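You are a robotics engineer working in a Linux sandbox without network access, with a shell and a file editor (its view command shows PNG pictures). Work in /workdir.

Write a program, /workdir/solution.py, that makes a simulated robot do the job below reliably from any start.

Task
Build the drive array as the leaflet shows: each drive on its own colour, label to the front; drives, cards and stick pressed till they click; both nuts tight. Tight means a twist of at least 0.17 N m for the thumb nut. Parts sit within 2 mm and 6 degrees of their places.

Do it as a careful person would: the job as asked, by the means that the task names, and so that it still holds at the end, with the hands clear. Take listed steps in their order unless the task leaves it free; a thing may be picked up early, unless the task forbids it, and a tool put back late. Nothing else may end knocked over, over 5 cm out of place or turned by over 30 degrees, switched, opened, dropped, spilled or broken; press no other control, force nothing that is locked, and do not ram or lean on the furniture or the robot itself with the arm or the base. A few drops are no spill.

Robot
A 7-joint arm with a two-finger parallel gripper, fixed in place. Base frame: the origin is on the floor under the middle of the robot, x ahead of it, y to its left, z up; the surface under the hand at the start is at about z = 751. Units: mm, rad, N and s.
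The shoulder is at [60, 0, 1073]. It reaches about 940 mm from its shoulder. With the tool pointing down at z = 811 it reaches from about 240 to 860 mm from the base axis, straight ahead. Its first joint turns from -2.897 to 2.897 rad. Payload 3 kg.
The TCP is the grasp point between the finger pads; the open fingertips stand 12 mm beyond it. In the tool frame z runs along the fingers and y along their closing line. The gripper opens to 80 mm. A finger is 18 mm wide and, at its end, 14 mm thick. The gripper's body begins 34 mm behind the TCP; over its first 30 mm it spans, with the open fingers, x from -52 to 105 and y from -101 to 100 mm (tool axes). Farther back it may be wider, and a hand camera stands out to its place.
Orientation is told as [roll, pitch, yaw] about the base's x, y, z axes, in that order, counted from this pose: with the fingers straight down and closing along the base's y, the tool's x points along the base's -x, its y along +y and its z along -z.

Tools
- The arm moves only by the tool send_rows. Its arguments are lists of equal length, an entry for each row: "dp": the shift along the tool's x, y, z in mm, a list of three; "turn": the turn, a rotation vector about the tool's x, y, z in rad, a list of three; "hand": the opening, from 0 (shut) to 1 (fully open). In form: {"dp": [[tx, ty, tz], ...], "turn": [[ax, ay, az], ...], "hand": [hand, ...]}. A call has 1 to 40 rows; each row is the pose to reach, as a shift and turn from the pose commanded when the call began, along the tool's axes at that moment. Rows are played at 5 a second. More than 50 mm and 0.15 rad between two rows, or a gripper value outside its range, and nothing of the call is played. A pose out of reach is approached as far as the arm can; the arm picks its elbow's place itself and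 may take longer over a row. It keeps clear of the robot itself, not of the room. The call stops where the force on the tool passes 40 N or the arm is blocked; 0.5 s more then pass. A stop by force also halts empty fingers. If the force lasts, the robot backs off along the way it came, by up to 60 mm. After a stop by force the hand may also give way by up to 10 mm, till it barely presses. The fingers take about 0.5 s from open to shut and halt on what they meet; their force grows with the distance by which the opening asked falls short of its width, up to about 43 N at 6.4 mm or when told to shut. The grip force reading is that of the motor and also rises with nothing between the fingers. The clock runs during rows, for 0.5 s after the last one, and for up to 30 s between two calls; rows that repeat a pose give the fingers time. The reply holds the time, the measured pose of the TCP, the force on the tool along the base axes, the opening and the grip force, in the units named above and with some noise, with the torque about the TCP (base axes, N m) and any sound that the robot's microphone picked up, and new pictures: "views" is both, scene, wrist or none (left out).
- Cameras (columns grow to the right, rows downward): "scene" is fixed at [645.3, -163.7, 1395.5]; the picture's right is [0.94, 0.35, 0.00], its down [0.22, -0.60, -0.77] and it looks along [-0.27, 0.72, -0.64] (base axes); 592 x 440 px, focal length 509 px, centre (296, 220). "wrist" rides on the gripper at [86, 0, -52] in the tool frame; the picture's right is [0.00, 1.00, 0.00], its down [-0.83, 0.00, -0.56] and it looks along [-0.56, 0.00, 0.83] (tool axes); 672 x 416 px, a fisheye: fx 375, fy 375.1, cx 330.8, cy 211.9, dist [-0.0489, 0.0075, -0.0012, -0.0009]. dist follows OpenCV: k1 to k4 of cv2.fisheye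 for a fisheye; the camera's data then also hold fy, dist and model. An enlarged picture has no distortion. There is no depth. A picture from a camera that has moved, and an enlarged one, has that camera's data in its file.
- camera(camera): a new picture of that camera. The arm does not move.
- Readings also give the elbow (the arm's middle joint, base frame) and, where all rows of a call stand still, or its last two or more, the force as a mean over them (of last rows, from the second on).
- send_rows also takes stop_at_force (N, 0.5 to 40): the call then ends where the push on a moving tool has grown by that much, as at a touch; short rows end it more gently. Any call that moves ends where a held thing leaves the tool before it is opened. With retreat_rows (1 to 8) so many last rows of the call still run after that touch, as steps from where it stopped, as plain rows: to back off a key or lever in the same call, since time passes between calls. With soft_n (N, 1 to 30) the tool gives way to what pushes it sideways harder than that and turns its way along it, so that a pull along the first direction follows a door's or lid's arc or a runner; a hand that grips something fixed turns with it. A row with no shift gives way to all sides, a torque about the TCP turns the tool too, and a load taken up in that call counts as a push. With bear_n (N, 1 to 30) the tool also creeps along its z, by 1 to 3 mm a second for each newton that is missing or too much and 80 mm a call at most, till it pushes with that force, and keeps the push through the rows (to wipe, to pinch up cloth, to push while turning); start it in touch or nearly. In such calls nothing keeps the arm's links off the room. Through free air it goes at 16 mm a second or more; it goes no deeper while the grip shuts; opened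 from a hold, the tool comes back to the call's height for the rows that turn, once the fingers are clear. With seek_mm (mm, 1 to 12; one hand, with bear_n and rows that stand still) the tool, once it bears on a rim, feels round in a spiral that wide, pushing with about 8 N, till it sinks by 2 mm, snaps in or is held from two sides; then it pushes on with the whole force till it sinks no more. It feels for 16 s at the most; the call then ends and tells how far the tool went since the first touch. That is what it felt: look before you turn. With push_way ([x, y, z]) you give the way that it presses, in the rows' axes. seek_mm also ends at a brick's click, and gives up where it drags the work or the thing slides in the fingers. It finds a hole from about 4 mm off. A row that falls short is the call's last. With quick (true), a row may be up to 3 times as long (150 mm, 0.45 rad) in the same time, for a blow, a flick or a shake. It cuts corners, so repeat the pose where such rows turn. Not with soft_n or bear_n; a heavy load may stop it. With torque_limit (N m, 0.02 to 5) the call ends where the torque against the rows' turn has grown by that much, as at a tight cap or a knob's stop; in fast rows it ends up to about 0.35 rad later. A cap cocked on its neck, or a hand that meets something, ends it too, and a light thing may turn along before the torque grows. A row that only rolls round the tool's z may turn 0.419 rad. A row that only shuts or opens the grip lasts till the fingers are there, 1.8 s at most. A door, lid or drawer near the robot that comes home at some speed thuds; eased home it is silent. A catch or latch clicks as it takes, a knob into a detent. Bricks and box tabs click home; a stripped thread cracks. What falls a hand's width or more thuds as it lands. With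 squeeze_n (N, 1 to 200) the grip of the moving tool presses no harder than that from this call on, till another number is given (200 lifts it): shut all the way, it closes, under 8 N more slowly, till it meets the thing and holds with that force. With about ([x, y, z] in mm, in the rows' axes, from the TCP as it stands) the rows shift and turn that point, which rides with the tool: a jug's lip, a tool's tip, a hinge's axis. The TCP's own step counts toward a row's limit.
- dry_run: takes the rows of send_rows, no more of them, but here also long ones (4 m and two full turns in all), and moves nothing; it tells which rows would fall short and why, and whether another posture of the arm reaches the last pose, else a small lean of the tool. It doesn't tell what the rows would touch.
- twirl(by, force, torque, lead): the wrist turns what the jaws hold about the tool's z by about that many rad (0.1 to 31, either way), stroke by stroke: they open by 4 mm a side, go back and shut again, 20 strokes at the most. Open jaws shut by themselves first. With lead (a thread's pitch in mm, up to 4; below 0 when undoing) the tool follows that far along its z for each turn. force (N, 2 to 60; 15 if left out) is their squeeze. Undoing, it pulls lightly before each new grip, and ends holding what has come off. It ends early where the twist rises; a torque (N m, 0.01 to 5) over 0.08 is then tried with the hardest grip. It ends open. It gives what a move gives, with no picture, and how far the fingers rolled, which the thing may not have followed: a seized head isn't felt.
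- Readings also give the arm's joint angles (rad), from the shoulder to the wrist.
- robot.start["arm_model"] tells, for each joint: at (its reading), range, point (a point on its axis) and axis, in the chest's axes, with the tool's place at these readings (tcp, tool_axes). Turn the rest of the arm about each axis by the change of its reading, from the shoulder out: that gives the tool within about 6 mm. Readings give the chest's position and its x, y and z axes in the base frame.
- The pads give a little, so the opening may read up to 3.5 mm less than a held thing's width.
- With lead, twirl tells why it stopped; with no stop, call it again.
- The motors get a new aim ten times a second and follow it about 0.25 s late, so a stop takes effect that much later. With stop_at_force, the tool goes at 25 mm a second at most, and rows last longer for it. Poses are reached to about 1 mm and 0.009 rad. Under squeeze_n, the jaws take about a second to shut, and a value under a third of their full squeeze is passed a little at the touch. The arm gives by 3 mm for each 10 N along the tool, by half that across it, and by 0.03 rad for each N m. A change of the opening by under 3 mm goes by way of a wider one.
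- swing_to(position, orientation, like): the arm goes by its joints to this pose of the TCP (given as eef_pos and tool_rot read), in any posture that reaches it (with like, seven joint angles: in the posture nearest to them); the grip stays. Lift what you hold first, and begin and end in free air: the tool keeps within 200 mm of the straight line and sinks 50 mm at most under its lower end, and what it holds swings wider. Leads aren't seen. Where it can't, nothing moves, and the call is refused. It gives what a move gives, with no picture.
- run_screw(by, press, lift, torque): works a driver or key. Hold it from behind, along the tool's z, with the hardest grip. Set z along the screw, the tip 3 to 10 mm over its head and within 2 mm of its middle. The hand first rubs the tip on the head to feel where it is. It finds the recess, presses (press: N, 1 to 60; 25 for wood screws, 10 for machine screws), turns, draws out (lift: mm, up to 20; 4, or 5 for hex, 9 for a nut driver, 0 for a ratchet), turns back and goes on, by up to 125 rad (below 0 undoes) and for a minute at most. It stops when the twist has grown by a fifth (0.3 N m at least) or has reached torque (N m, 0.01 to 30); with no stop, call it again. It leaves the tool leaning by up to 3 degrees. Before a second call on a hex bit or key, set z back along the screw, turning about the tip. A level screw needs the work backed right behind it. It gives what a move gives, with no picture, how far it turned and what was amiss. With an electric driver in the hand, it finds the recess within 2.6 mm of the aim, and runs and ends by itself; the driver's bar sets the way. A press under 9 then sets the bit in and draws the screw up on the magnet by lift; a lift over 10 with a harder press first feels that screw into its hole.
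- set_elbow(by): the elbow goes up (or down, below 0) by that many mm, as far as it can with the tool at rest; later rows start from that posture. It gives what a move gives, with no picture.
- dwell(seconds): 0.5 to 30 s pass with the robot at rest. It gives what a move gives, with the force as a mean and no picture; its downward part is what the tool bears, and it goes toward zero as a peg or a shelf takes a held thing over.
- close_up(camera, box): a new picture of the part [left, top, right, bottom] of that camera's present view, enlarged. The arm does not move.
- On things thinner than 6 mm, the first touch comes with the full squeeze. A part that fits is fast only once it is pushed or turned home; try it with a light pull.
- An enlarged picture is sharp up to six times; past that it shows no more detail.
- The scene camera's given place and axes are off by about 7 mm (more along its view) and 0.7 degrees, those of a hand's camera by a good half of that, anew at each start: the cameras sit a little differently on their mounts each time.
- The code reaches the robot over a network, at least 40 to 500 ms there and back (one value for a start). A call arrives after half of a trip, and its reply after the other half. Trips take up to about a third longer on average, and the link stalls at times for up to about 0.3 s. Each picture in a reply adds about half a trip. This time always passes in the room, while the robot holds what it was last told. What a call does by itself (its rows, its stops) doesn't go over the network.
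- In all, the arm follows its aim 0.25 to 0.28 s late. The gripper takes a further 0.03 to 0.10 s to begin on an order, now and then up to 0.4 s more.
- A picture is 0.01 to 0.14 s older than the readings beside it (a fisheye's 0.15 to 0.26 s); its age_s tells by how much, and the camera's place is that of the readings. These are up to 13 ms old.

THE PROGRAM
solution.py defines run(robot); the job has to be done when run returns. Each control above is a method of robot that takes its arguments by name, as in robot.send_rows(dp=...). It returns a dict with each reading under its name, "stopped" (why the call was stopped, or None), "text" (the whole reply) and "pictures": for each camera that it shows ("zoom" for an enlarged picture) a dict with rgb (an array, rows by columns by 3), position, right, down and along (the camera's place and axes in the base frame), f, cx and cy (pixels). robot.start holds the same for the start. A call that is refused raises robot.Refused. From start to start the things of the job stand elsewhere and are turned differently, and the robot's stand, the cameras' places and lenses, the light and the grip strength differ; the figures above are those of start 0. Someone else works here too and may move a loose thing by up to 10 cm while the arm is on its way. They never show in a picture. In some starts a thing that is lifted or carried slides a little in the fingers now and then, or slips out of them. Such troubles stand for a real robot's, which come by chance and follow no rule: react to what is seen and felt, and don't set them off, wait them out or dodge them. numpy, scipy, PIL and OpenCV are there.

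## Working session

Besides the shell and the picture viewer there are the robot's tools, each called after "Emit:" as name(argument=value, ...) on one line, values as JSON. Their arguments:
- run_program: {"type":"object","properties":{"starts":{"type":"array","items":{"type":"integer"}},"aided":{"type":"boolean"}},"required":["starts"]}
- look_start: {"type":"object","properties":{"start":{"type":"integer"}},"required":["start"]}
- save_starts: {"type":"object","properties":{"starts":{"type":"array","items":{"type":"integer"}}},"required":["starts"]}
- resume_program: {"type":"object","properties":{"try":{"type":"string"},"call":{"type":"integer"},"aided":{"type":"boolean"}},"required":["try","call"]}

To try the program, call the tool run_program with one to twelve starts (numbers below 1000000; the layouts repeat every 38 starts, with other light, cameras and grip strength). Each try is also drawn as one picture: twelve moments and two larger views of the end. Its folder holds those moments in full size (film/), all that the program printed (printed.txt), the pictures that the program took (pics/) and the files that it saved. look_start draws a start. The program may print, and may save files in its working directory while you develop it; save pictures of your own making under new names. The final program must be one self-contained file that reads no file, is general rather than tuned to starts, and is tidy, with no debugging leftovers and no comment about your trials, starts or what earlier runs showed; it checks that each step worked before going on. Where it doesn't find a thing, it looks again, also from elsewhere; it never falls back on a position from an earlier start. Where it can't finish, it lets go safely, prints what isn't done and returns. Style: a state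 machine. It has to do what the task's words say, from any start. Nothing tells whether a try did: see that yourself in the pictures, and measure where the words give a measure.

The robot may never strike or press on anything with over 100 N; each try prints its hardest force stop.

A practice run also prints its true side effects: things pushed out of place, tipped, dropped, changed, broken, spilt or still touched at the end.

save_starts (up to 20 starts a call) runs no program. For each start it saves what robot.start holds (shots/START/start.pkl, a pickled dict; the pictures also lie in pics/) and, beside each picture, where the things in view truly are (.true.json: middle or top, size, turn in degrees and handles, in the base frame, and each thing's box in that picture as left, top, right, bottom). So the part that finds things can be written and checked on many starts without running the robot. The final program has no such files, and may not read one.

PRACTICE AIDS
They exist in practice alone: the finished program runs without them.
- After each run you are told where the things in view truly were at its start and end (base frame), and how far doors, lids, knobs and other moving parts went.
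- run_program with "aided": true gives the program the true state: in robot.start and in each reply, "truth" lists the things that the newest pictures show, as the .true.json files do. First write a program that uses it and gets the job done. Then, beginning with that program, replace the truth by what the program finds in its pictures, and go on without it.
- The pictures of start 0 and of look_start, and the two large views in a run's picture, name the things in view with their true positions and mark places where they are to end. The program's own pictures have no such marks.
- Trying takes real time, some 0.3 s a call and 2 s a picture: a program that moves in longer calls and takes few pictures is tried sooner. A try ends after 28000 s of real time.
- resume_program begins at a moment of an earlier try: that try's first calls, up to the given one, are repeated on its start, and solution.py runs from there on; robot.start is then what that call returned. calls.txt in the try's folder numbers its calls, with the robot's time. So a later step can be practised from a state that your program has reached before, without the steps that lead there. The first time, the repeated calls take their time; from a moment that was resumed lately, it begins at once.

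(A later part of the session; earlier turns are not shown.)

Emit:
run_program(starts=[300,301,302,303,304,305,306,307,308,309,310,311])

```text
start 300: the program ran to its end; ended at 2240 s after 942 calls; force stops 0; side effects: none; picture: runs/044_start300/film.png
truly, at the start (base frame, mm): array chassis middle [306.0, 487.0, 826.0], turned -157.0 degrees; guide comb middle [222.0, 618.0, 782.0], turned 138.0 degrees; long sleeve middle [183.0, 367.0, 780.0], turned 143.0 degrees; guide comb middle [-20.0, 769.0, 782.0], turned -100.0 degrees; long sleeve middle [92.0, 458.0, 780.0], turned -16.0 degrees; top plate middle [66.0, 552.0, 762.0], turned 137.0 degrees; black fan middle [298.0, 263.0, 782.0], turned -60.0 degrees; white dust filter middle [528.0, 333.0, 788.0], turned -41.0 degrees; purple cache battery middle [169.0, 321.0, 773.0], turned -11.0 degrees; red array drive middle [144.0, 733.0, 813.0], turned -72.0 degrees; yellow array drive middle [87.0, 715.0, 813.0], turned -72.0 degrees; green array drive middle [172.0, 742.0, 813.0], turned -72.0 degrees; blue array drive middle [115.0, 724.0, 813.0], turned -72.0 degrees; thumb nut middle [228.0, 307.0, 762.0], turned -153.0 degrees; thumb nut middle [394.0, 274.0, 762.0], turned -160.0 degrees; red controller card middle [442.0, 374.0, 790.0], turned -41.0 degrees
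truly, at the end (base frame, mm): array chassis middle [306.0, 487.0, 826.0], turned -157.0 degrees; guide comb middle [344.0, 503.0, 796.0], turned 23.0 degrees; guide comb middle [268.0, 470.0, 796.0], turned -157.0 degrees; long sleeve middle [266.0, 470.0, 854.0], turned -102.0 degrees; top plate middle [306.0, 487.0, 893.0], turned -157.0 degrees; black fan middle [239.0, 443.0, 796.0], turned 24.0 degrees; white dust filter middle [210.0, 430.0, 796.0], turned -157.0 degrees; purple cache battery middle [390.0, 565.0, 787.0], turned 24.0 degrees; red array drive middle [292.0, 520.0, 827.0], turned -157.0 degrees; yellow array drive middle [301.0, 498.0, 827.0], turned -156.0 degrees; green array drive middle [311.0, 476.0, 827.0], turned -156.0 degrees; blue array drive middle [320.0, 454.0, 827.0], turned -156.0 degrees; thumb nut middle [266.0, 470.0, 897.0], turned -65.0 degrees; thumb nut middle [346.0, 504.0, 897.0], turned -102.0 degrees; red controller card middle [376.0, 517.0, 798.0], turned -157.0 degrees; teal memory module middle [414.0, 507.0, 781.0], turned -157.0 degrees
dust filter: it was not found
red drive: it does not go in
The drive array is built.

start 301: the program ran to its end; ended at 1903 s after 786 calls; force stops 0; side effects: none; picture: runs/044_start301/film.png
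truly, at the start (base frame, mm): array chassis middle [381.0, 425.0, 826.0], turned 47.0 degrees; guide comb middle [170.0, 737.0, 782.0], turned 35.0 degrees; long sleeve middle [246.0, 300.0, 780.0], turned -94.0 degrees; guide comb middle [96.0, 636.0, 782.0], turned -146.0 degrees; long sleeve middle [121.0, 828.0, 780.0], turned -99.0 degrees; top plate middle [-20.0, 590.0, 762.0], turned 169.0 degrees; black fan middle [125.0, 485.0, 782.0], turned 3.0 degrees; white dust filter middle [559.0, 213.0, 788.0], turned -46.0 degrees; purple cache battery middle [417.0, 86.0, 773.0], turned -137.0 degrees; red array drive middle [266.0, 565.0, 813.0], turned -20.0 degrees; yellow array drive middle [245.0, 509.0, 813.0], turned -20.0 degrees; green array drive middle [276.0, 593.0, 813.0], turned -20.0 degrees; blue array drive middle [255.0, 537.0, 813.0], turned -20.0 degrees; thumb nut middle [391.0, 276.0, 762.0], turned 27.0 degrees; thumb nut middle [361.0, 161.0, 762.0], turned 12.0 degrees; red controller card middle [477.0, 262.0, 790.0], turned -46.0 degrees
truly, at the end (base frame, mm): array chassis middle [381.0, 425.0, 826.0], turned 47.0 degrees; guide comb middle [170.0, 737.0, 782.0], turned 35.0 degrees; long sleeve middle [246.0, 300.0, 780.0], turned -94.0 degrees; guide comb middle [96.0, 636.0, 782.0], turned -146.0 degrees; long sleeve middle [121.0, 828.0, 780.0], turned -99.0 degrees; top plate middle [-20.0, 590.0, 762.0], turned 169.0 degrees; black fan middle [125.0, 485.0, 782.0], turned 3.0 degrees; white dust filter middle [594.0, 240.0, 766.0], turned -141.0 degrees; purple cache battery middle [336.0, 320.0, 787.0], turned -132.0 degrees; red array drive middle [266.0, 565.0, 813.0], turned -20.0 degrees; yellow array drive middle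 [245.0, 509.0, 813.0], turned -20.0 degrees; green array drive middle [276.0, 593.0, 813.0], turned -20.0 degrees; blue array drive middle [255.0, 537.0, 813.0], turned -20.0 degrees; thumb nut middle [391.0, 276.0, 762.0], turned 27.0 degrees; thumb nut middle [361.0, 161.0, 762.0], turned 12.0 degrees; red controller card middle [329.0, 370.0, 799.0], turned 47.0 degrees
purple battery: it has left the fingers
dust filter: it has left the fingers
dust filter: it is not where it was sought
dust filter: it is not where it was sought
dust filter: it is not where it was sought
dust filter: it is not where it was sought
dust filter: it is not where it was sought
dust filter: it is not where it was sought
dust filter: it is not where it was sought
dust filter: it is not where it was sought
dust filter: it is not where it was sought
dust filter: it is not where it was sought
dust filter: it is not where it was sought
dust filter: it is not where it was sought
Not done: dust filter, orange stick, fan, first comb, second comb, first sleeve, second sleeve, green drive, blue drive, yellow drive, red drive, top plate, first thumb nut, second thumb nut

start 302: the program ran to its end; ended at 2056 s after 843 calls; force stops 0; side effects: none; picture: runs/044_start302/film.png
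truly, at the start (base frame, mm): array chassis middle [458.0, 465.0, 826.0], turned -34.0 degrees; guide comb middle [249.0, 420.0, 782.0], turned 101.0 degrees; long sleeve middle [188.0, 794.0, 780.0], turned -136.0 degrees; guide comb middle [259.0, 831.0, 782.0], turned 34.0 degrees; long sleeve middle [88.0, 555.0, 780.0], turned -46.0 degrees; top plate middle [152.0, 672.0, 762.0], turned -170.0 degrees; black fan middle [557.0, 204.0, 782.0], turned -54.0 degrees; white dust filter middle [688.0, 318.0, 788.0], turned -43.0 degrees; purple cache battery middle [748.0, 293.0, 773.0], turned -15.0 degrees; red array drive middle [303.0, 623.0, 813.0], turned -49.0 degrees; yellow array drive middle [257.0, 583.0, 813.0], turned -49.0 degrees; green array drive middle [325.0, 642.0, 813.0], turned -49.0 degrees; blue array drive middle [280.0, 603.0, 813.0], turned -49.0 degrees; thumb nut middle [341.0, 386.0, 762.0], turned -74.0 degrees; thumb nut middle [480.0, 228.0, 762.0], turned 14.0 degrees; red controller card middle [604.0, 363.0, 790.0], turned -43.0 degrees
truly, at the end (base frame, mm): array chassis middle [458.0, 465.0, 826.0], turned -34.0 degrees; guide comb middle [423.0, 488.0, 796.0], turned 146.0 degrees; long sleeve middle [421.0, 489.0, 854.0], turned -13.0 degrees; guide comb middle [492.0, 442.0, 796.0], turned -34.0 degrees; long sleeve middle [494.0, 441.0, 854.0], turned -34.0 degrees; top plate middle [458.0, 464.0, 893.0], turned -33.0 degrees; black fan middle [532.0, 432.0, 796.0], turned -34.0 degrees; white dust filter middle [558.0, 415.0, 796.0], turned -34.0 degrees; purple cache battery middle [347.0, 493.0, 787.0], turned -34.0 degrees; red array drive middle [438.0, 435.0, 827.0], turned -34.0 degrees; yellow array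 drive middle [451.0, 455.0, 827.0], turned -34.0 degrees; green array drive middle [464.0, 475.0, 827.0], turned -34.0 degrees; blue array drive middle [478.0, 495.0, 827.0], turned -34.0 degrees; thumb nut middle [494.0, 441.0, 897.0], turned -96.0 degrees; thumb nut middle [422.0, 489.0, 897.0], turned 2.0 degrees; red controller card middle [394.0, 507.0, 798.0], turned -34.0 degrees
The drive array is built.

start 303: the program ran to its end; ended at 2045 s after 840 calls; force stops 0; side effects: none; picture: runs/044_start303/film.png
truly, at the start (base frame, mm): array chassis middle [330.0, 484.0, 826.0], turned -49.0 degrees; guide comb middle [60.0, 750.0, 782.0], turned 34.0 degrees; long sleeve middle [293.0, 364.0, 780.0], turned -100.0 degrees; guide comb middle [-36.0, 700.0, 782.0], turned -110.0 degrees; long sleeve middle [213.0, 401.0, 780.0], turned 23.0 degrees; top plate middle [55.0, 519.0, 762.0], turned 136.0 degrees; black fan middle [467.0, 503.0, 782.0], turned 52.0 degrees; white dust filter middle [525.0, 297.0, 788.0], turned -41.0 degrees; purple cache battery middle [353.0, 161.0, 773.0], turned 20.0 degrees; red array drive middle [180.0, 647.0, 813.0], turned -60.0 degrees; yellow array drive middle [128.0, 617.0, 813.0], turned -60.0 degrees; green array drive middle [206.0, 662.0, 813.0], turned -60.0 degrees; blue array drive middle [154.0, 632.0, 813.0], turned -60.0 degrees; thumb nut middle [161.0, 436.0, 762.0], turned 155.0 degrees; thumb nut middle [303.0, 277.0, 762.0], turned 31.0 degrees; red controller card middle [439.0, 337.0, 790.0], turned -41.0 degrees
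truly, at the end (base frame, mm): array chassis middle [329.0, 483.0, 826.0], turned -49.0 degrees; guide comb middle [357.0, 452.0, 796.0], turned -49.0 degrees; long sleeve middle [301.0, 516.0, 854.0], turned 72.0 degrees; guide comb middle [302.0, 514.0, 796.0], turned 131.0 degrees; long sleeve middle [358.0, 450.0, 854.0], turned 17.0 degrees; top plate middle [329.0, 484.0, 893.0], turned -49.0 degrees; black fan middle [392.0, 433.0, 796.0], turned 131.0 degrees; white dust filter middle [413.0, 409.0, 796.0], turned -49.0 degrees; purple cache battery middle [229.0, 540.0, 787.0], turned 131.0 degrees; red array drive middle [302.0, 459.0, 827.0], turned -49.0 degrees; yellow array drive middle [320.0, 475.0, 827.0], turned -49.0 degrees; green array drive middle [338.0, 491.0, 827.0], turned -49.0 degrees; blue array drive middle [356.0, 507.0, 827.0], turned -49.0 degrees; thumb nut middle [358.0, 450.0, 897.0], turned 105.0 degrees; thumb nut middle [301.0, 516.0, 897.0], turned 113.0 degrees; red controller card middle [279.0, 540.0, 798.0], turned -49.0 degrees
The drive array is built.

start 304: the program ran to its end; ended at 1042 s after 532 calls; force stops 0; side effects: none; picture: runs/044_start304/film.png
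truly, at the start (base frame, mm): array chassis middle [462.0, 450.0, 826.0], turned 50.0 degrees; guide comb middle [57.0, 611.0, 782.0], turned -148.0 degrees; long sleeve middle [323.0, 765.0, 780.0], turned -59.0 degrees; guide comb middle [412.0, 690.0, 782.0], turned 44.0 degrees; long sleeve middle [253.0, 652.0, 780.0], turned 103.0 degrees; top plate middle [201.0, 512.0, 762.0], turned -53.0 degrees; black fan middle [405.0, 227.0, 782.0], turned -41.0 degrees; white dust filter middle [679.0, 310.0, 788.0], turned -45.0 degrees; purple cache battery middle [502.0, 266.0, 773.0], turned 16.0 degrees; red array drive middle [353.0, 607.0, 813.0], turned -61.0 degrees; yellow array drive middle [301.0, 578.0, 813.0], turned -61.0 degrees; green array drive middle [380.0, 621.0, 813.0], turned -61.0 degrees; blue array drive middle [327.0, 593.0, 813.0], turned -61.0 degrees; thumb nut middle [480.0, 194.0, 762.0], turned -153.0 degrees; thumb nut middle [305.0, 375.0, 762.0], turned 141.0 degrees; red controller card middle [597.0, 357.0, 790.0], turned -45.0 degrees
truly, at the end (base frame, mm): array chassis middle [462.0, 450.0, 826.0], turned 50.0 degrees; guide comb middle [57.0, 611.0, 782.0], turned -148.0 degrees; guide comb middle [412.0, 690.0, 782.0], turned 44.0 degrees; long sleeve middle [253.0, 652.0, 780.0], turned 103.0 degrees; top plate middle [201.0, 512.0, 762.0], turned -53.0 degrees; black fan middle [405.0, 227.0, 782.0], turned -41.0 degrees; white dust filter middle [599.0, 449.0, 782.0], turned 11.0 degrees; purple cache battery middle [422.0, 344.0, 787.0], turned -130.0 degrees; red array drive middle [353.0, 607.0, 813.0], turned -61.0 degrees; yellow array drive middle [301.0, 578.0, 813.0], turned -61.0 degrees; green array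 drive middle [380.0, 621.0, 813.0], turned -61.0 degrees; blue array drive middle [327.0, 593.0, 813.0], turned -61.0 degrees; thumb nut middle [480.0, 194.0, 762.0], turned -153.0 degrees; thumb nut middle [305.0, 375.0, 762.0], turned 141.0 degrees; red controller card middle [413.0, 393.0, 799.0], turned 50.0 degrees; teal memory module middle [374.0, 383.0, 781.0], turned -130.0 degrees
dust filter: it has left the fingers
dust filter: it is not at its seat
dust filter: it is not where it was sought
dust filter: it is not where it was sought
dust filter: it is not where it was sought
dust filter: it is not where it was sought
dust filter: it is not where it was sought
dust filter: it is not where it was sought
dust filter: it is not where it was sought
dust filter: it is not where it was sought
dust filter: it is not where it was sought
dust filter: it is not where it was sought
dust filter: it is not where it was sought
Not done: dust filter, orange stick, fan, first comb, second comb, first sleeve, second sleeve, green drive, blue drive, yellow drive, red drive, top plate, first thumb nut, second thumb nut

start 305: the program ran to its end; ended at 2378 s after 884 calls; force stops 0; side effects: none; picture: runs/044_start305/film.png
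truly, at the start (base frame, mm): array chassis middle [405.0, 404.0, 826.0], turned -139.0 degrees; guide comb middle [350.0, 598.0, 782.0], turned -45.0 degrees; long sleeve middle [182.0, 815.0, 780.0], turned -33.0 degrees; guide comb middle [112.0, 682.0, 782.0], turned 46.0 degrees; long sleeve middle [163.0, 754.0, 780.0], turned 56.0 degrees; top plate middle [60.0, 603.0, 762.0], turned 39.0 degrees; black fan middle [347.0, 204.0, 782.0], turned -110.0 degrees; white dust filter middle [584.0, 240.0, 788.0], turned -16.0 degrees; purple cache battery middle [290.0, 279.0, 773.0], turned 71.0 degrees; red array drive middle [243.0, 510.0, 813.0], turned -16.0 degrees; yellow array drive middle [226.0, 453.0, 813.0], turned -16.0 degrees; green array drive middle [251.0, 539.0, 813.0], turned -16.0 degrees; blue array drive middle [235.0, 482.0, 813.0], turned -16.0 degrees; thumb nut middle [410.0, 108.0, 762.0], turned -93.0 degrees; thumb nut middle [482.0, 82.0, 762.0], turned 13.0 degrees; red controller card middle [489.0, 241.0, 790.0], turned -16.0 degrees
truly, at the end (base frame, mm): array chassis middle [404.0, 403.0, 826.0], turned -139.0 degrees; guide comb middle [436.0, 430.0, 796.0], turned 41.0 degrees; long sleeve middle [371.0, 375.0, 854.0], turned 19.0 degrees; guide comb middle [373.0, 376.0, 796.0], turned -139.0 degrees; top plate middle [405.0, 403.0, 893.0], turned 41.0 degrees; black fan middle [354.0, 341.0, 796.0], turned 41.0 degrees; white dust filter middle [330.0, 320.0, 796.0], turned -139.0 degrees; purple cache battery middle [461.0, 503.0, 787.0], turned -139.0 degrees; red array drive middle [381.0, 431.0, 827.0], turned -139.0 degrees; yellow array drive middle [396.0, 412.0, 827.0], turned -139.0 degrees; green array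 drive middle [412.0, 394.0, 827.0], turned -139.0 degrees; blue array drive middle [428.0, 376.0, 827.0], turned -139.0 degrees; thumb nut middle [437.0, 432.0, 897.0], turned -5.0 degrees; thumb nut middle [372.0, 375.0, 897.0], turned 109.0 degrees; red controller card middle [462.0, 454.0, 798.0], turned -139.0 degrees; teal memory module middle [502.0, 456.0, 781.0], turned -139.0 degrees
first comb: it does not go in
The drive array is built.

start 306: the program ran to its end; ended at 2468 s after 1037 calls; force stops 0; side effects: none; picture: runs/044_start306/film.png
truly, at the start (base frame, mm): array chassis middle [672.0, 93.0, 826.0], turned -91.0 degrees; guide comb middle [681.0, 489.0, 782.0], turned 154.0 degrees; long sleeve middle [752.0, 435.0, 780.0], turned 122.0 degrees; guide comb middle [499.0, 371.0, 782.0], turned -50.0 degrees; long sleeve middle [681.0, 586.0, 779.0], turned -128.0 degrees; top plate middle [481.0, 242.0, 762.0], turned 110.0 degrees; black fan middle [537.0, -29.0, 782.0], turned 45.0 degrees; white dust filter middle [696.0, -168.0, 788.0], turned -84.0 degrees; purple cache battery middle [524.0, 84.0, 773.0], turned -148.0 degrees; red array drive middle [663.0, 321.0, 813.0], turned -71.0 degrees; yellow array drive middle [606.0, 301.0, 813.0], turned -71.0 degrees; green array drive middle [691.0, 331.0, 813.0], turned -71.0 degrees; blue array drive middle [635.0, 311.0, 813.0], turned -71.0 degrees; thumb nut middle [465.0, -3.0, 762.0], turned 45.0 degrees; thumb nut middle [781.0, 113.0, 762.0], turned -11.0 degrees; red controller card middle [661.0, -80.0, 790.0], turned -84.0 degrees
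truly, at the end (base frame, mm): array chassis middle [671.0, 93.0, 826.0], turned -91.0 degrees; guide comb middle [672.0, 135.0, 796.0], turned 89.0 degrees; guide comb middle [671.0, 51.0, 796.0], turned -91.0 degrees; long sleeve middle [671.0, 50.0, 854.0], turned -92.0 degrees; top plate middle [672.0, 93.0, 893.0], turned -90.0 degrees; black fan middle [685.0, 14.0, 796.0], turned -91.0 degrees; white dust filter middle [684.0, -18.0, 796.0], turned -91.0 degrees; purple cache battery middle [635.0, 201.0, 787.0], turned -91.0 degrees; red array drive middle [635.0, 94.0, 827.0], turned -91.0 degrees; yellow array drive middle [659.0, 93.0, 827.0], turned -91.0 degrees; green array drive middle [683.0, 93.0, 827.0], turned -91.0 degrees; blue array drive middle [707.0, 93.0, 827.0], turned -90.0 degrees; thumb nut middle [671.0, 50.0, 897.0], turned -10.0 degrees; thumb nut middle [672.0, 136.0, 897.0], turned -48.0 degrees; red controller card middle [673.0, 170.0, 798.0], turned -91.0 degrees; orange boot stick middle [622.0, -1.0, 790.0], turned 89.0 degrees
purple battery: it has left the fingers
first sleeve: it has left the fingers
top plate: it does not go in
The drive array is built.

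start 307: the program ran to its end; ended at 2045 s after 834 calls; force stops 2, the hardest at 40 N; side effects: none; picture: runs/044_start307/film.png
truly, at the start (base frame, mm): array chassis middle [362.0, 533.0, 826.0], turned -44.0 degrees; guide comb middle [404.0, 690.0, 782.0], turned -168.0 degrees; long sleeve middle [24.0, 629.0, 780.0], turned -14.0 degrees; guide comb middle [109.0, 770.0, 782.0], turned 133.0 degrees; long sleeve middle [126.0, 507.0, 780.0], turned 5.0 degrees; top plate middle [154.0, 606.0, 762.0], turned -41.0 degrees; black fan middle [233.0, 426.0, 782.0], turned 49.0 degrees; white dust filter middle [615.0, 377.0, 788.0], turned -44.0 degrees; purple cache battery middle [419.0, 241.0, 773.0], turned 167.0 degrees; red array drive middle [245.0, 772.0, 813.0], turned -36.0 degrees; yellow array drive middle [210.0, 723.0, 813.0], turned -36.0 degrees; green array drive middle [263.0, 796.0, 813.0], turned -36.0 degrees; blue array drive middle [228.0, 747.0, 813.0], turned -36.0 degrees; thumb nut middle [69.0, 823.0, 762.0], turned -104.0 degrees; thumb nut middle [493.0, 571.0, 762.0], turned 48.0 degrees; red controller card middle [532.0, 422.0, 790.0], turned -44.0 degrees
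truly, at the end (base frame, mm): array chassis middle [362.0, 533.0, 826.0], turned -44.0 degrees; guide comb middle [404.0, 690.0, 782.0], turned -168.0 degrees; long sleeve middle [24.0, 629.0, 780.0], turned -14.0 degrees; guide comb middle [109.0, 770.0, 782.0], turned 133.0 degrees; long sleeve middle [126.0, 507.0, 780.0], turned 5.0 degrees; top plate middle [154.0, 606.0, 762.0], turned -41.0 degrees; black fan middle [233.0, 426.0, 782.0], turned 49.0 degrees; white dust filter middle [615.0, 378.0, 788.0], turned -44.0 degrees; purple cache battery middle [258.0, 580.0, 787.0], turned -44.0 degrees; yellow array drive middle [210.0, 723.0, 813.0], turned -36.0 degrees; green array drive middle [263.0, 796.0, 813.0], turned -36.0 degrees; thumb nut middle [493.0, 571.0, 762.0], turned 48.0 degrees; red controller card middle [531.0, 422.0, 790.0], turned -44.0 degrees; teal memory module middle [388.0, 306.0, 754.0], turned -120.0 degrees; orange boot stick middle [550.0, 342.0, 782.0], turned -44.0 degrees; card stand middle [565.0, 390.0, 761.0], turned -44.0 degrees
memory card: it has left the fingers
memory card: it is not at its seat
memory card: the hand has no room for it
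memory card: the hand has no room for it
memory card: it has left the fingers
memory card: the fingers did not close on it
memory card: no grip takes it to its seat
memory card: no grip takes it to its seat
memory card: it has left the fingers
memory card: no grip takes it to its seat
memory card: no grip takes it to its seat
memory card: the fingers did not close on it
memory card: no grip takes it to its seat
memory card: the fingers did not close on it
memory card: no grip takes it to its seat
memory card: no grip takes it to its seat
Not done: memory card, red controller card, dust filter, orange stick, fan, first comb, second comb, first sleeve, second sleeve, green drive, blue drive, yellow drive, red drive, top plate, first thumb nut, second thumb nut

start 308: the program ran to its end; ended at 1125 s after 630 calls; force stops 0; side effects: none; picture: runs/044_start308/film.png
truly, at the start (base frame, mm): array chassis middle [403.0, 454.0, 826.0], turned -47.0 degrees; guide comb middle [111.0, 704.0, 782.0], turned 125.0 degrees; long sleeve middle [300.0, 361.0, 780.0], turned 114.0 degrees; guide comb middle [196.0, 778.0, 782.0], turned -154.0 degrees; long sleeve middle [274.0, 710.0, 780.0], turned 85.0 degrees; top plate middle [128.0, 546.0, 762.0], turned 21.0 degrees; black fan middle [491.0, 128.0, 782.0], turned -172.0 degrees; white dust filter middle [600.0, 233.0, 788.0], turned -61.0 degrees; purple cache battery middle [353.0, 302.0, 773.0], turned -112.0 degrees; red array drive middle [303.0, 629.0, 813.0], turned -45.0 degrees; yellow array drive middle [261.0, 587.0, 813.0], turned -45.0 degrees; green array drive middle [324.0, 650.0, 813.0], turned -45.0 degrees; blue array drive middle [282.0, 608.0, 813.0], turned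 -45.0 degrees; thumb nut middle [388.0, 205.0, 762.0], turned -58.0 degrees; thumb nut middle [535.0, 496.0, 762.0], turned -103.0 degrees; red controller card middle [534.0, 301.0, 790.0], turned -61.0 degrees
truly, at the end (base frame, mm): array chassis middle [403.0, 454.0, 826.0], turned -46.0 degrees; guide comb middle [111.0, 704.0, 782.0], turned 125.0 degrees; long sleeve middle [300.0, 361.0, 780.0], turned 114.0 degrees; guide comb middle [196.0, 778.0, 782.0], turned -154.0 degrees; long sleeve middle [274.0, 710.0, 780.0], turned 85.0 degrees; black fan middle [491.0, 128.0, 782.0], turned -172.0 degrees; white dust filter middle [599.0, 234.0, 788.0], turned -61.0 degrees; purple cache battery middle [302.0, 506.0, 787.0], turned -46.0 degrees; red array drive middle [303.0, 629.0, 813.0], turned -45.0 degrees; yellow array drive middle [261.0, 587.0, 813.0], turned -45.0 degrees; green array drive middle [324.0, 650.0, 813.0], turned -45.0 degrees; blue array drive middle [282.0, 608.0, 813.0], turned -45.0 degrees; thumb nut middle [388.0, 205.0, 762.0], turned -58.0 degrees; thumb nut middle [535.0, 496.0, 762.0], turned -103.0 degrees; red controller card middle [351.0, 509.0, 798.0], turned -47.0 degrees; teal memory module middle [346.0, 549.0, 781.0], turned 134.0 degrees
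purple battery: it has left the fingers
dust filter: it is not where it was sought
dust filter: it is not where it was sought
dust filter: it is not where it was sought
dust filter: it is not where it was sought
dust filter: it is not where it was sought
dust filter: it is not where it was sought
dust filter: it is not where it was sought
dust filter: it is not where it was sought
dust filter: it is not where it was sought
dust filter: it is not where it was sought
dust filter: it is not where it was sought
dust filter: it is not where it was sought
dust filter: it is not where it was sought
Not done: dust filter, orange stick, fan, first comb, second comb, first sleeve, second sleeve, green drive, blue drive, yellow drive, red drive, top plate, first thumb nut, second thumb nut

start 309: the program ran to its end; ended at 2547 s after 1027 calls; force stops 0; side effects: none; picture: runs/044_start309/film.png
truly, at the start (base frame, mm): array chassis middle [542.0, -6.0, 826.0], turned 4.0 degrees; guide comb middle [507.0, 389.0, 782.0], turned -62.0 degrees; long sleeve middle [622.0, 231.0, 780.0], turned -97.0 degrees; guide comb middle [618.0, 373.0, 782.0], turned 154.0 degrees; long sleeve middle [403.0, 105.0, 780.0], turned -97.0 degrees; top plate middle [360.0, 245.0, 762.0], turned 67.0 degrees; black fan middle [363.0, 61.0, 782.0], turned -81.0 degrees; white dust filter middle [591.0, -264.0, 788.0], turned -94.0 degrees; purple cache battery middle [304.0, -24.0, 773.0], turned -148.0 degrees; red array drive middle [529.0, 236.0, 813.0], turned -94.0 degrees; yellow array drive middle [469.0, 240.0, 813.0], turned -94.0 degrees; green array drive middle [559.0, 233.0, 813.0], turned -94.0 degrees; blue array drive middle [499.0, 238.0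, 813.0], turned -94.0 degrees; thumb nut middle [345.0, 141.0, 762.0], turned 180.0 degrees; thumb nut middle [426.0, -165.0, 762.0], turned -2.0 degrees; red controller card middle [572.0, -171.0, 790.0], turned -94.0 degrees
truly, at the end (base frame, mm): array chassis middle [541.0, -7.0, 826.0], turned 4.0 degrees; guide comb middle [582.0, -3.0, 796.0], turned 5.0 degrees; guide comb middle [499.0, -10.0, 796.0], turned -176.0 degrees; long sleeve middle [497.0, -10.0, 854.0], turned 116.0 degrees; top plate middle [541.0, -6.0, 893.0], turned 5.0 degrees; black fan middle [618.0, 13.0, 796.0], turned -176.0 degrees; white dust filter middle [650.0, 16.0, 796.0], turned 4.0 degrees; purple cache battery middle [436.0, -53.0, 787.0], turned -176.0 degrees; red array drive middle [543.0, -43.0, 827.0], turned 4.0 degrees; yellow array drive middle [541.0, -19.0, 827.0], turned 4.0 degrees; green array drive middle [540.0, 5.0, 827.0], turned 4.0 degrees; blue array drive middle [538.0, 29.0, 827.0], turned 4.0 degrees; thumb nut middle [584.0, -3.0, 897.0], turned -6.0 degrees; thumb nut middle [497.0, -10.0, 897.0], turned -95.0 degrees; red controller card middle [465.0, -13.0, 798.0], turned 5.0 degrees; teal memory module middle [431.0, 9.0, 781.0], turned -176.0 degrees
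first thumb nut: it has left the fingers
second thumb nut: it is not where it was sought
The drive array is built.

start 310: the program ran to its end; ended at 1938 s after 865 calls; force stops 0; side effects: none; picture: runs/044_start310/film.png
truly, at the start (base frame, mm): array chassis middle [518.0, 106.0, 826.0], turned -90.0 degrees; guide comb middle [349.0, 392.0, 782.0], turned 103.0 degrees; long sleeve middle [321.0, 471.0, 780.0], turned 77.0 degrees; guide comb middle [469.0, 492.0, 782.0], turned -56.0 degrees; long sleeve middle [453.0, 431.0, 780.0], turned 63.0 degrees; top plate middle [316.0, 223.0, 762.0], turned -135.0 degrees; black fan middle [427.0, -168.0, 782.0], turned -145.0 degrees; white dust filter middle [567.0, -158.0, 788.0], turned -93.0 degrees; purple cache battery middle [407.0, 48.0, 773.0], turned -65.0 degrees; red array drive middle [517.0, 326.0, 813.0], turned -89.0 degrees; yellow array drive middle [457.0, 325.0, 813.0], turned -89.0 degrees; green array drive middle [547.0, 327.0, 813.0], turned -89.0 degrees; blue array drive middle [487.0, 326.0, 813.0], turned -89.0 degrees; thumb nut middle [586.0, 407.0, 762.0], turned 88.0 degrees; thumb nut middle [303.0, -6.0, 762.0], turned 133.0 degrees; red controller card middle [548.0, -66.0, 790.0], turned -93.0 degrees
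truly, at the end (base frame, mm): array chassis middle [516.0, 106.0, 826.0], turned -89.0 degrees; guide comb middle [516.0, 147.0, 796.0], turned 90.0 degrees; long sleeve middle [517.0, 62.0, 854.0], turned 22.0 degrees; guide comb middle [517.0, 64.0, 796.0], turned -90.0 degrees; long sleeve middle [516.0, 149.0, 854.0], turned -67.0 degrees; top plate middle [517.0, 105.0, 893.0], turned -89.0 degrees; black fan middle [531.0, 27.0, 796.0], turned 90.0 degrees; white dust filter middle [531.0, -5.0, 796.0], turned -89.0 degrees; purple cache battery middle [478.0, 214.0, 787.0], turned -89.0 degrees; red array drive middle [480.0, 105.0, 827.0], turned -90.0 degrees; yellow array drive middle [504.0, 106.0, 827.0], turned -89.0 degrees; green array drive middle [528.0, 106.0, 827.0], turned -90.0 degrees; blue array drive middle [552.0, 106.0, 827.0], turned -89.0 degrees; thumb nut middle [517.0, 62.0, 897.0], turned -28.0 degrees; thumb nut middle [516.0, 149.0, 897.0], turned 103.0 degrees; red controller card middle [516.0, 182.0, 798.0], turned -90.0 degrees
The drive array is built.

start 311: the program ran to its end; ended at 2059 s after 889 calls; force stops 0; side effects: none; picture: runs/044_start311/film.png
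truly, at the start (base frame, mm): array chassis middle [519.0, -51.0, 826.0], turned -84.0 degrees; guide comb middle [643.0, 128.0, 782.0], turned -176.0 degrees; long sleeve middle [370.0, -24.0, 780.0], turned -9.0 degrees; guide comb middle [595.0, 347.0, 782.0], turned -14.0 degrees; long sleeve middle [473.0, 377.0, 780.0], turned 169.0 degrees; top plate middle [354.0, 215.0, 762.0], turned -166.0 degrees; black fan middle [342.0, -105.0, 782.0], turned 44.0 degrees; white dust filter middle [535.0, -339.0, 788.0], turned -99.0 degrees; purple cache battery middle [327.0, -342.0, 773.0], turned -108.0 degrees; red array drive middle [527.0, 165.0, 813.0], turned -102.0 degrees; yellow array drive middle [468.0, 177.0, 813.0], turned -102.0 degrees; green array drive middle [556.0, 159.0, 813.0], turned -102.0 degrees; blue array drive middle [498.0, 171.0, 813.0], turned -102.0 degrees; thumb nut middle [354.0, 40.0, 762.0], turned -9.0 degrees; thumb nut middle [385.0, 90.0, 762.0], turned 176.0 degrees; red controller card middle [525.0, -245.0, 790.0], turned -99.0 degrees
truly, at the end (base frame, mm): array chassis middle [518.0, -51.0, 826.0], turned -84.0 degrees; guide comb middle [513.0, -10.0, 796.0], turned 96.0 degrees; guide comb middle [522.0, -92.0, 796.0], turned -84.0 degrees; long sleeve middle [522.0, -94.0, 854.0], turned 84.0 degrees; top plate middle [517.0, -51.0, 893.0], turned 96.0 degrees; black fan middle [540.0, -128.0, 796.0], turned -84.0 degrees; white dust filter middle [544.0, -159.0, 796.0], turned 96.0 degrees; purple cache battery middle [469.0, 52.0, 787.0], turned 96.0 degrees; red array drive middle [482.0, -55.0, 827.0], turned -84.0 degrees; yellow array drive middle [506.0, -52.0, 827.0], turned -84.0 degrees; green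 array drive middle [530.0, -49.0, 827.0], turned -84.0 degrees; blue array drive middle [554.0, -47.0, 827.0], turned -84.0 degrees; thumb nut middle [522.0, -94.0, 897.0], turned -48.0 degrees; thumb nut middle [513.0, -8.0, 897.0], turned 49.0 degrees; red controller card middle [510.0, 25.0, 798.0], turned -84.0 degrees; orange boot stick middle [480.0, -150.0, 790.0], turned 96.0 degrees
The drive array is built.
```

```bash
cd /workdir; cat tmp/t71a.txt; ls runs/044_start308/pics | wc -l; ls runs/044_start308/pics | head -8; ls runs/044_start308/film; cat runs/044_start308/pics/$(ls runs/044_start308/pics | grep json | sed -n 12p); grep -c . runs/044_start308/calls.txt
```

```text
0 37s 
1 27s 
2 38s slee 4.8 w15 l45 o8 z24
3 90s VIA driv 4.7 w69 l21 o0 z16 > driv 0.2 w9 l0 o0 z24
4 318s VIA comb 7.8 w20 l21 o2 z24 T50 > comb 2.7 w20 l14 o22 z16 E16
5 115s VIA comb 4.6 w20 l7 o11 z16 > comb 1.6 w20 l21 o44 z24
6 139s 
7 119s 
8 125s 
9 168s 
10 117s card 4.4 w1 l0 o41 z-1 E4
11 78s VIA driv 4.6 w69 l21 o0 z24 > driv 0.2 w9 l0 o0 z24
12 92s 
13 62s 
14 286s comb 5.7 w20 l14 o44 z8 E28 | slee 6.3 w15 l55 o8 z16
15 225s VIA comb 5.8 w20 l0 o2 z24 > comb 2.7 w20 l21 o44 z24
16 158s 
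17 171s VIA comb 7.3 w20 l7 o2 z24 T50 > comb 2.7 w20 l14 o22 z16 E16
18 98s 
19 80s 
20 109s VIA comb 7.9 w20 l14 o2 z24 T50 > comb 2.7 w20 l14 o22 z16 E16
21 57s VIA comb 6.2 w20 l7 o2 z24 T50 > comb 1.6 w20 l21 o44 z24
22 68s 
23 78s VIA comb 7.4 w20 l14 o2 z24 T50 > comb 2.7 w20 l14 o22 z16 E16
24 64s VIA comb 8.3 w20 l21 o11 z16 T40 > comb 1.6 w20 l21 o44 z24
25 45s 
26 41s 
27 40s card 4.4 w1 l0 o41 z-1 E4
28 31s 
29 32s 
30 54s VIA comb 9.2 w20 l36 o33 z24 T50 > comb 1.6 w20 l21 o44 z24
31 38s VIA comb 8.0 w20 l21 o2 z16 T50 > comb 1.6 w20 l21 o44 z24
32 41s comb 5.8 w20 l28 o44 z8 E24
33 42s VIA comb 9.5 w20 l28 o11 z16 T40 > comb 1.7 w20 l21 o44 z24 | driv 4.3 w69 l14 o6 z8 E10
34 33s 
35 32s 
36 29s 
37 30s 
378
000_scene.json
000_scene.png
000_wrist.json
000_wrist.png
002_wrist.json
002_wrist.png
003_scene.json
003_scene.png
00_0s.png
01_35s.png
02_58s.png
03_135s.png
04_176s.png
05_253s.png
06_330s.png
07_481s.png
08_609s.png
09_837s.png
10_984s.png
11_1125s.png
{"position": [393.2, 460.3, 1081.9], "right": [0.8626, -0.5048, 0.0354], "down": [-0.5051, -0.863, 0.0014], "along": [0.0299, -0.0191, -0.9994], "f": 663.2, "cx": 343.8, "cy": 341.8, "age_s": 0.205}630
```

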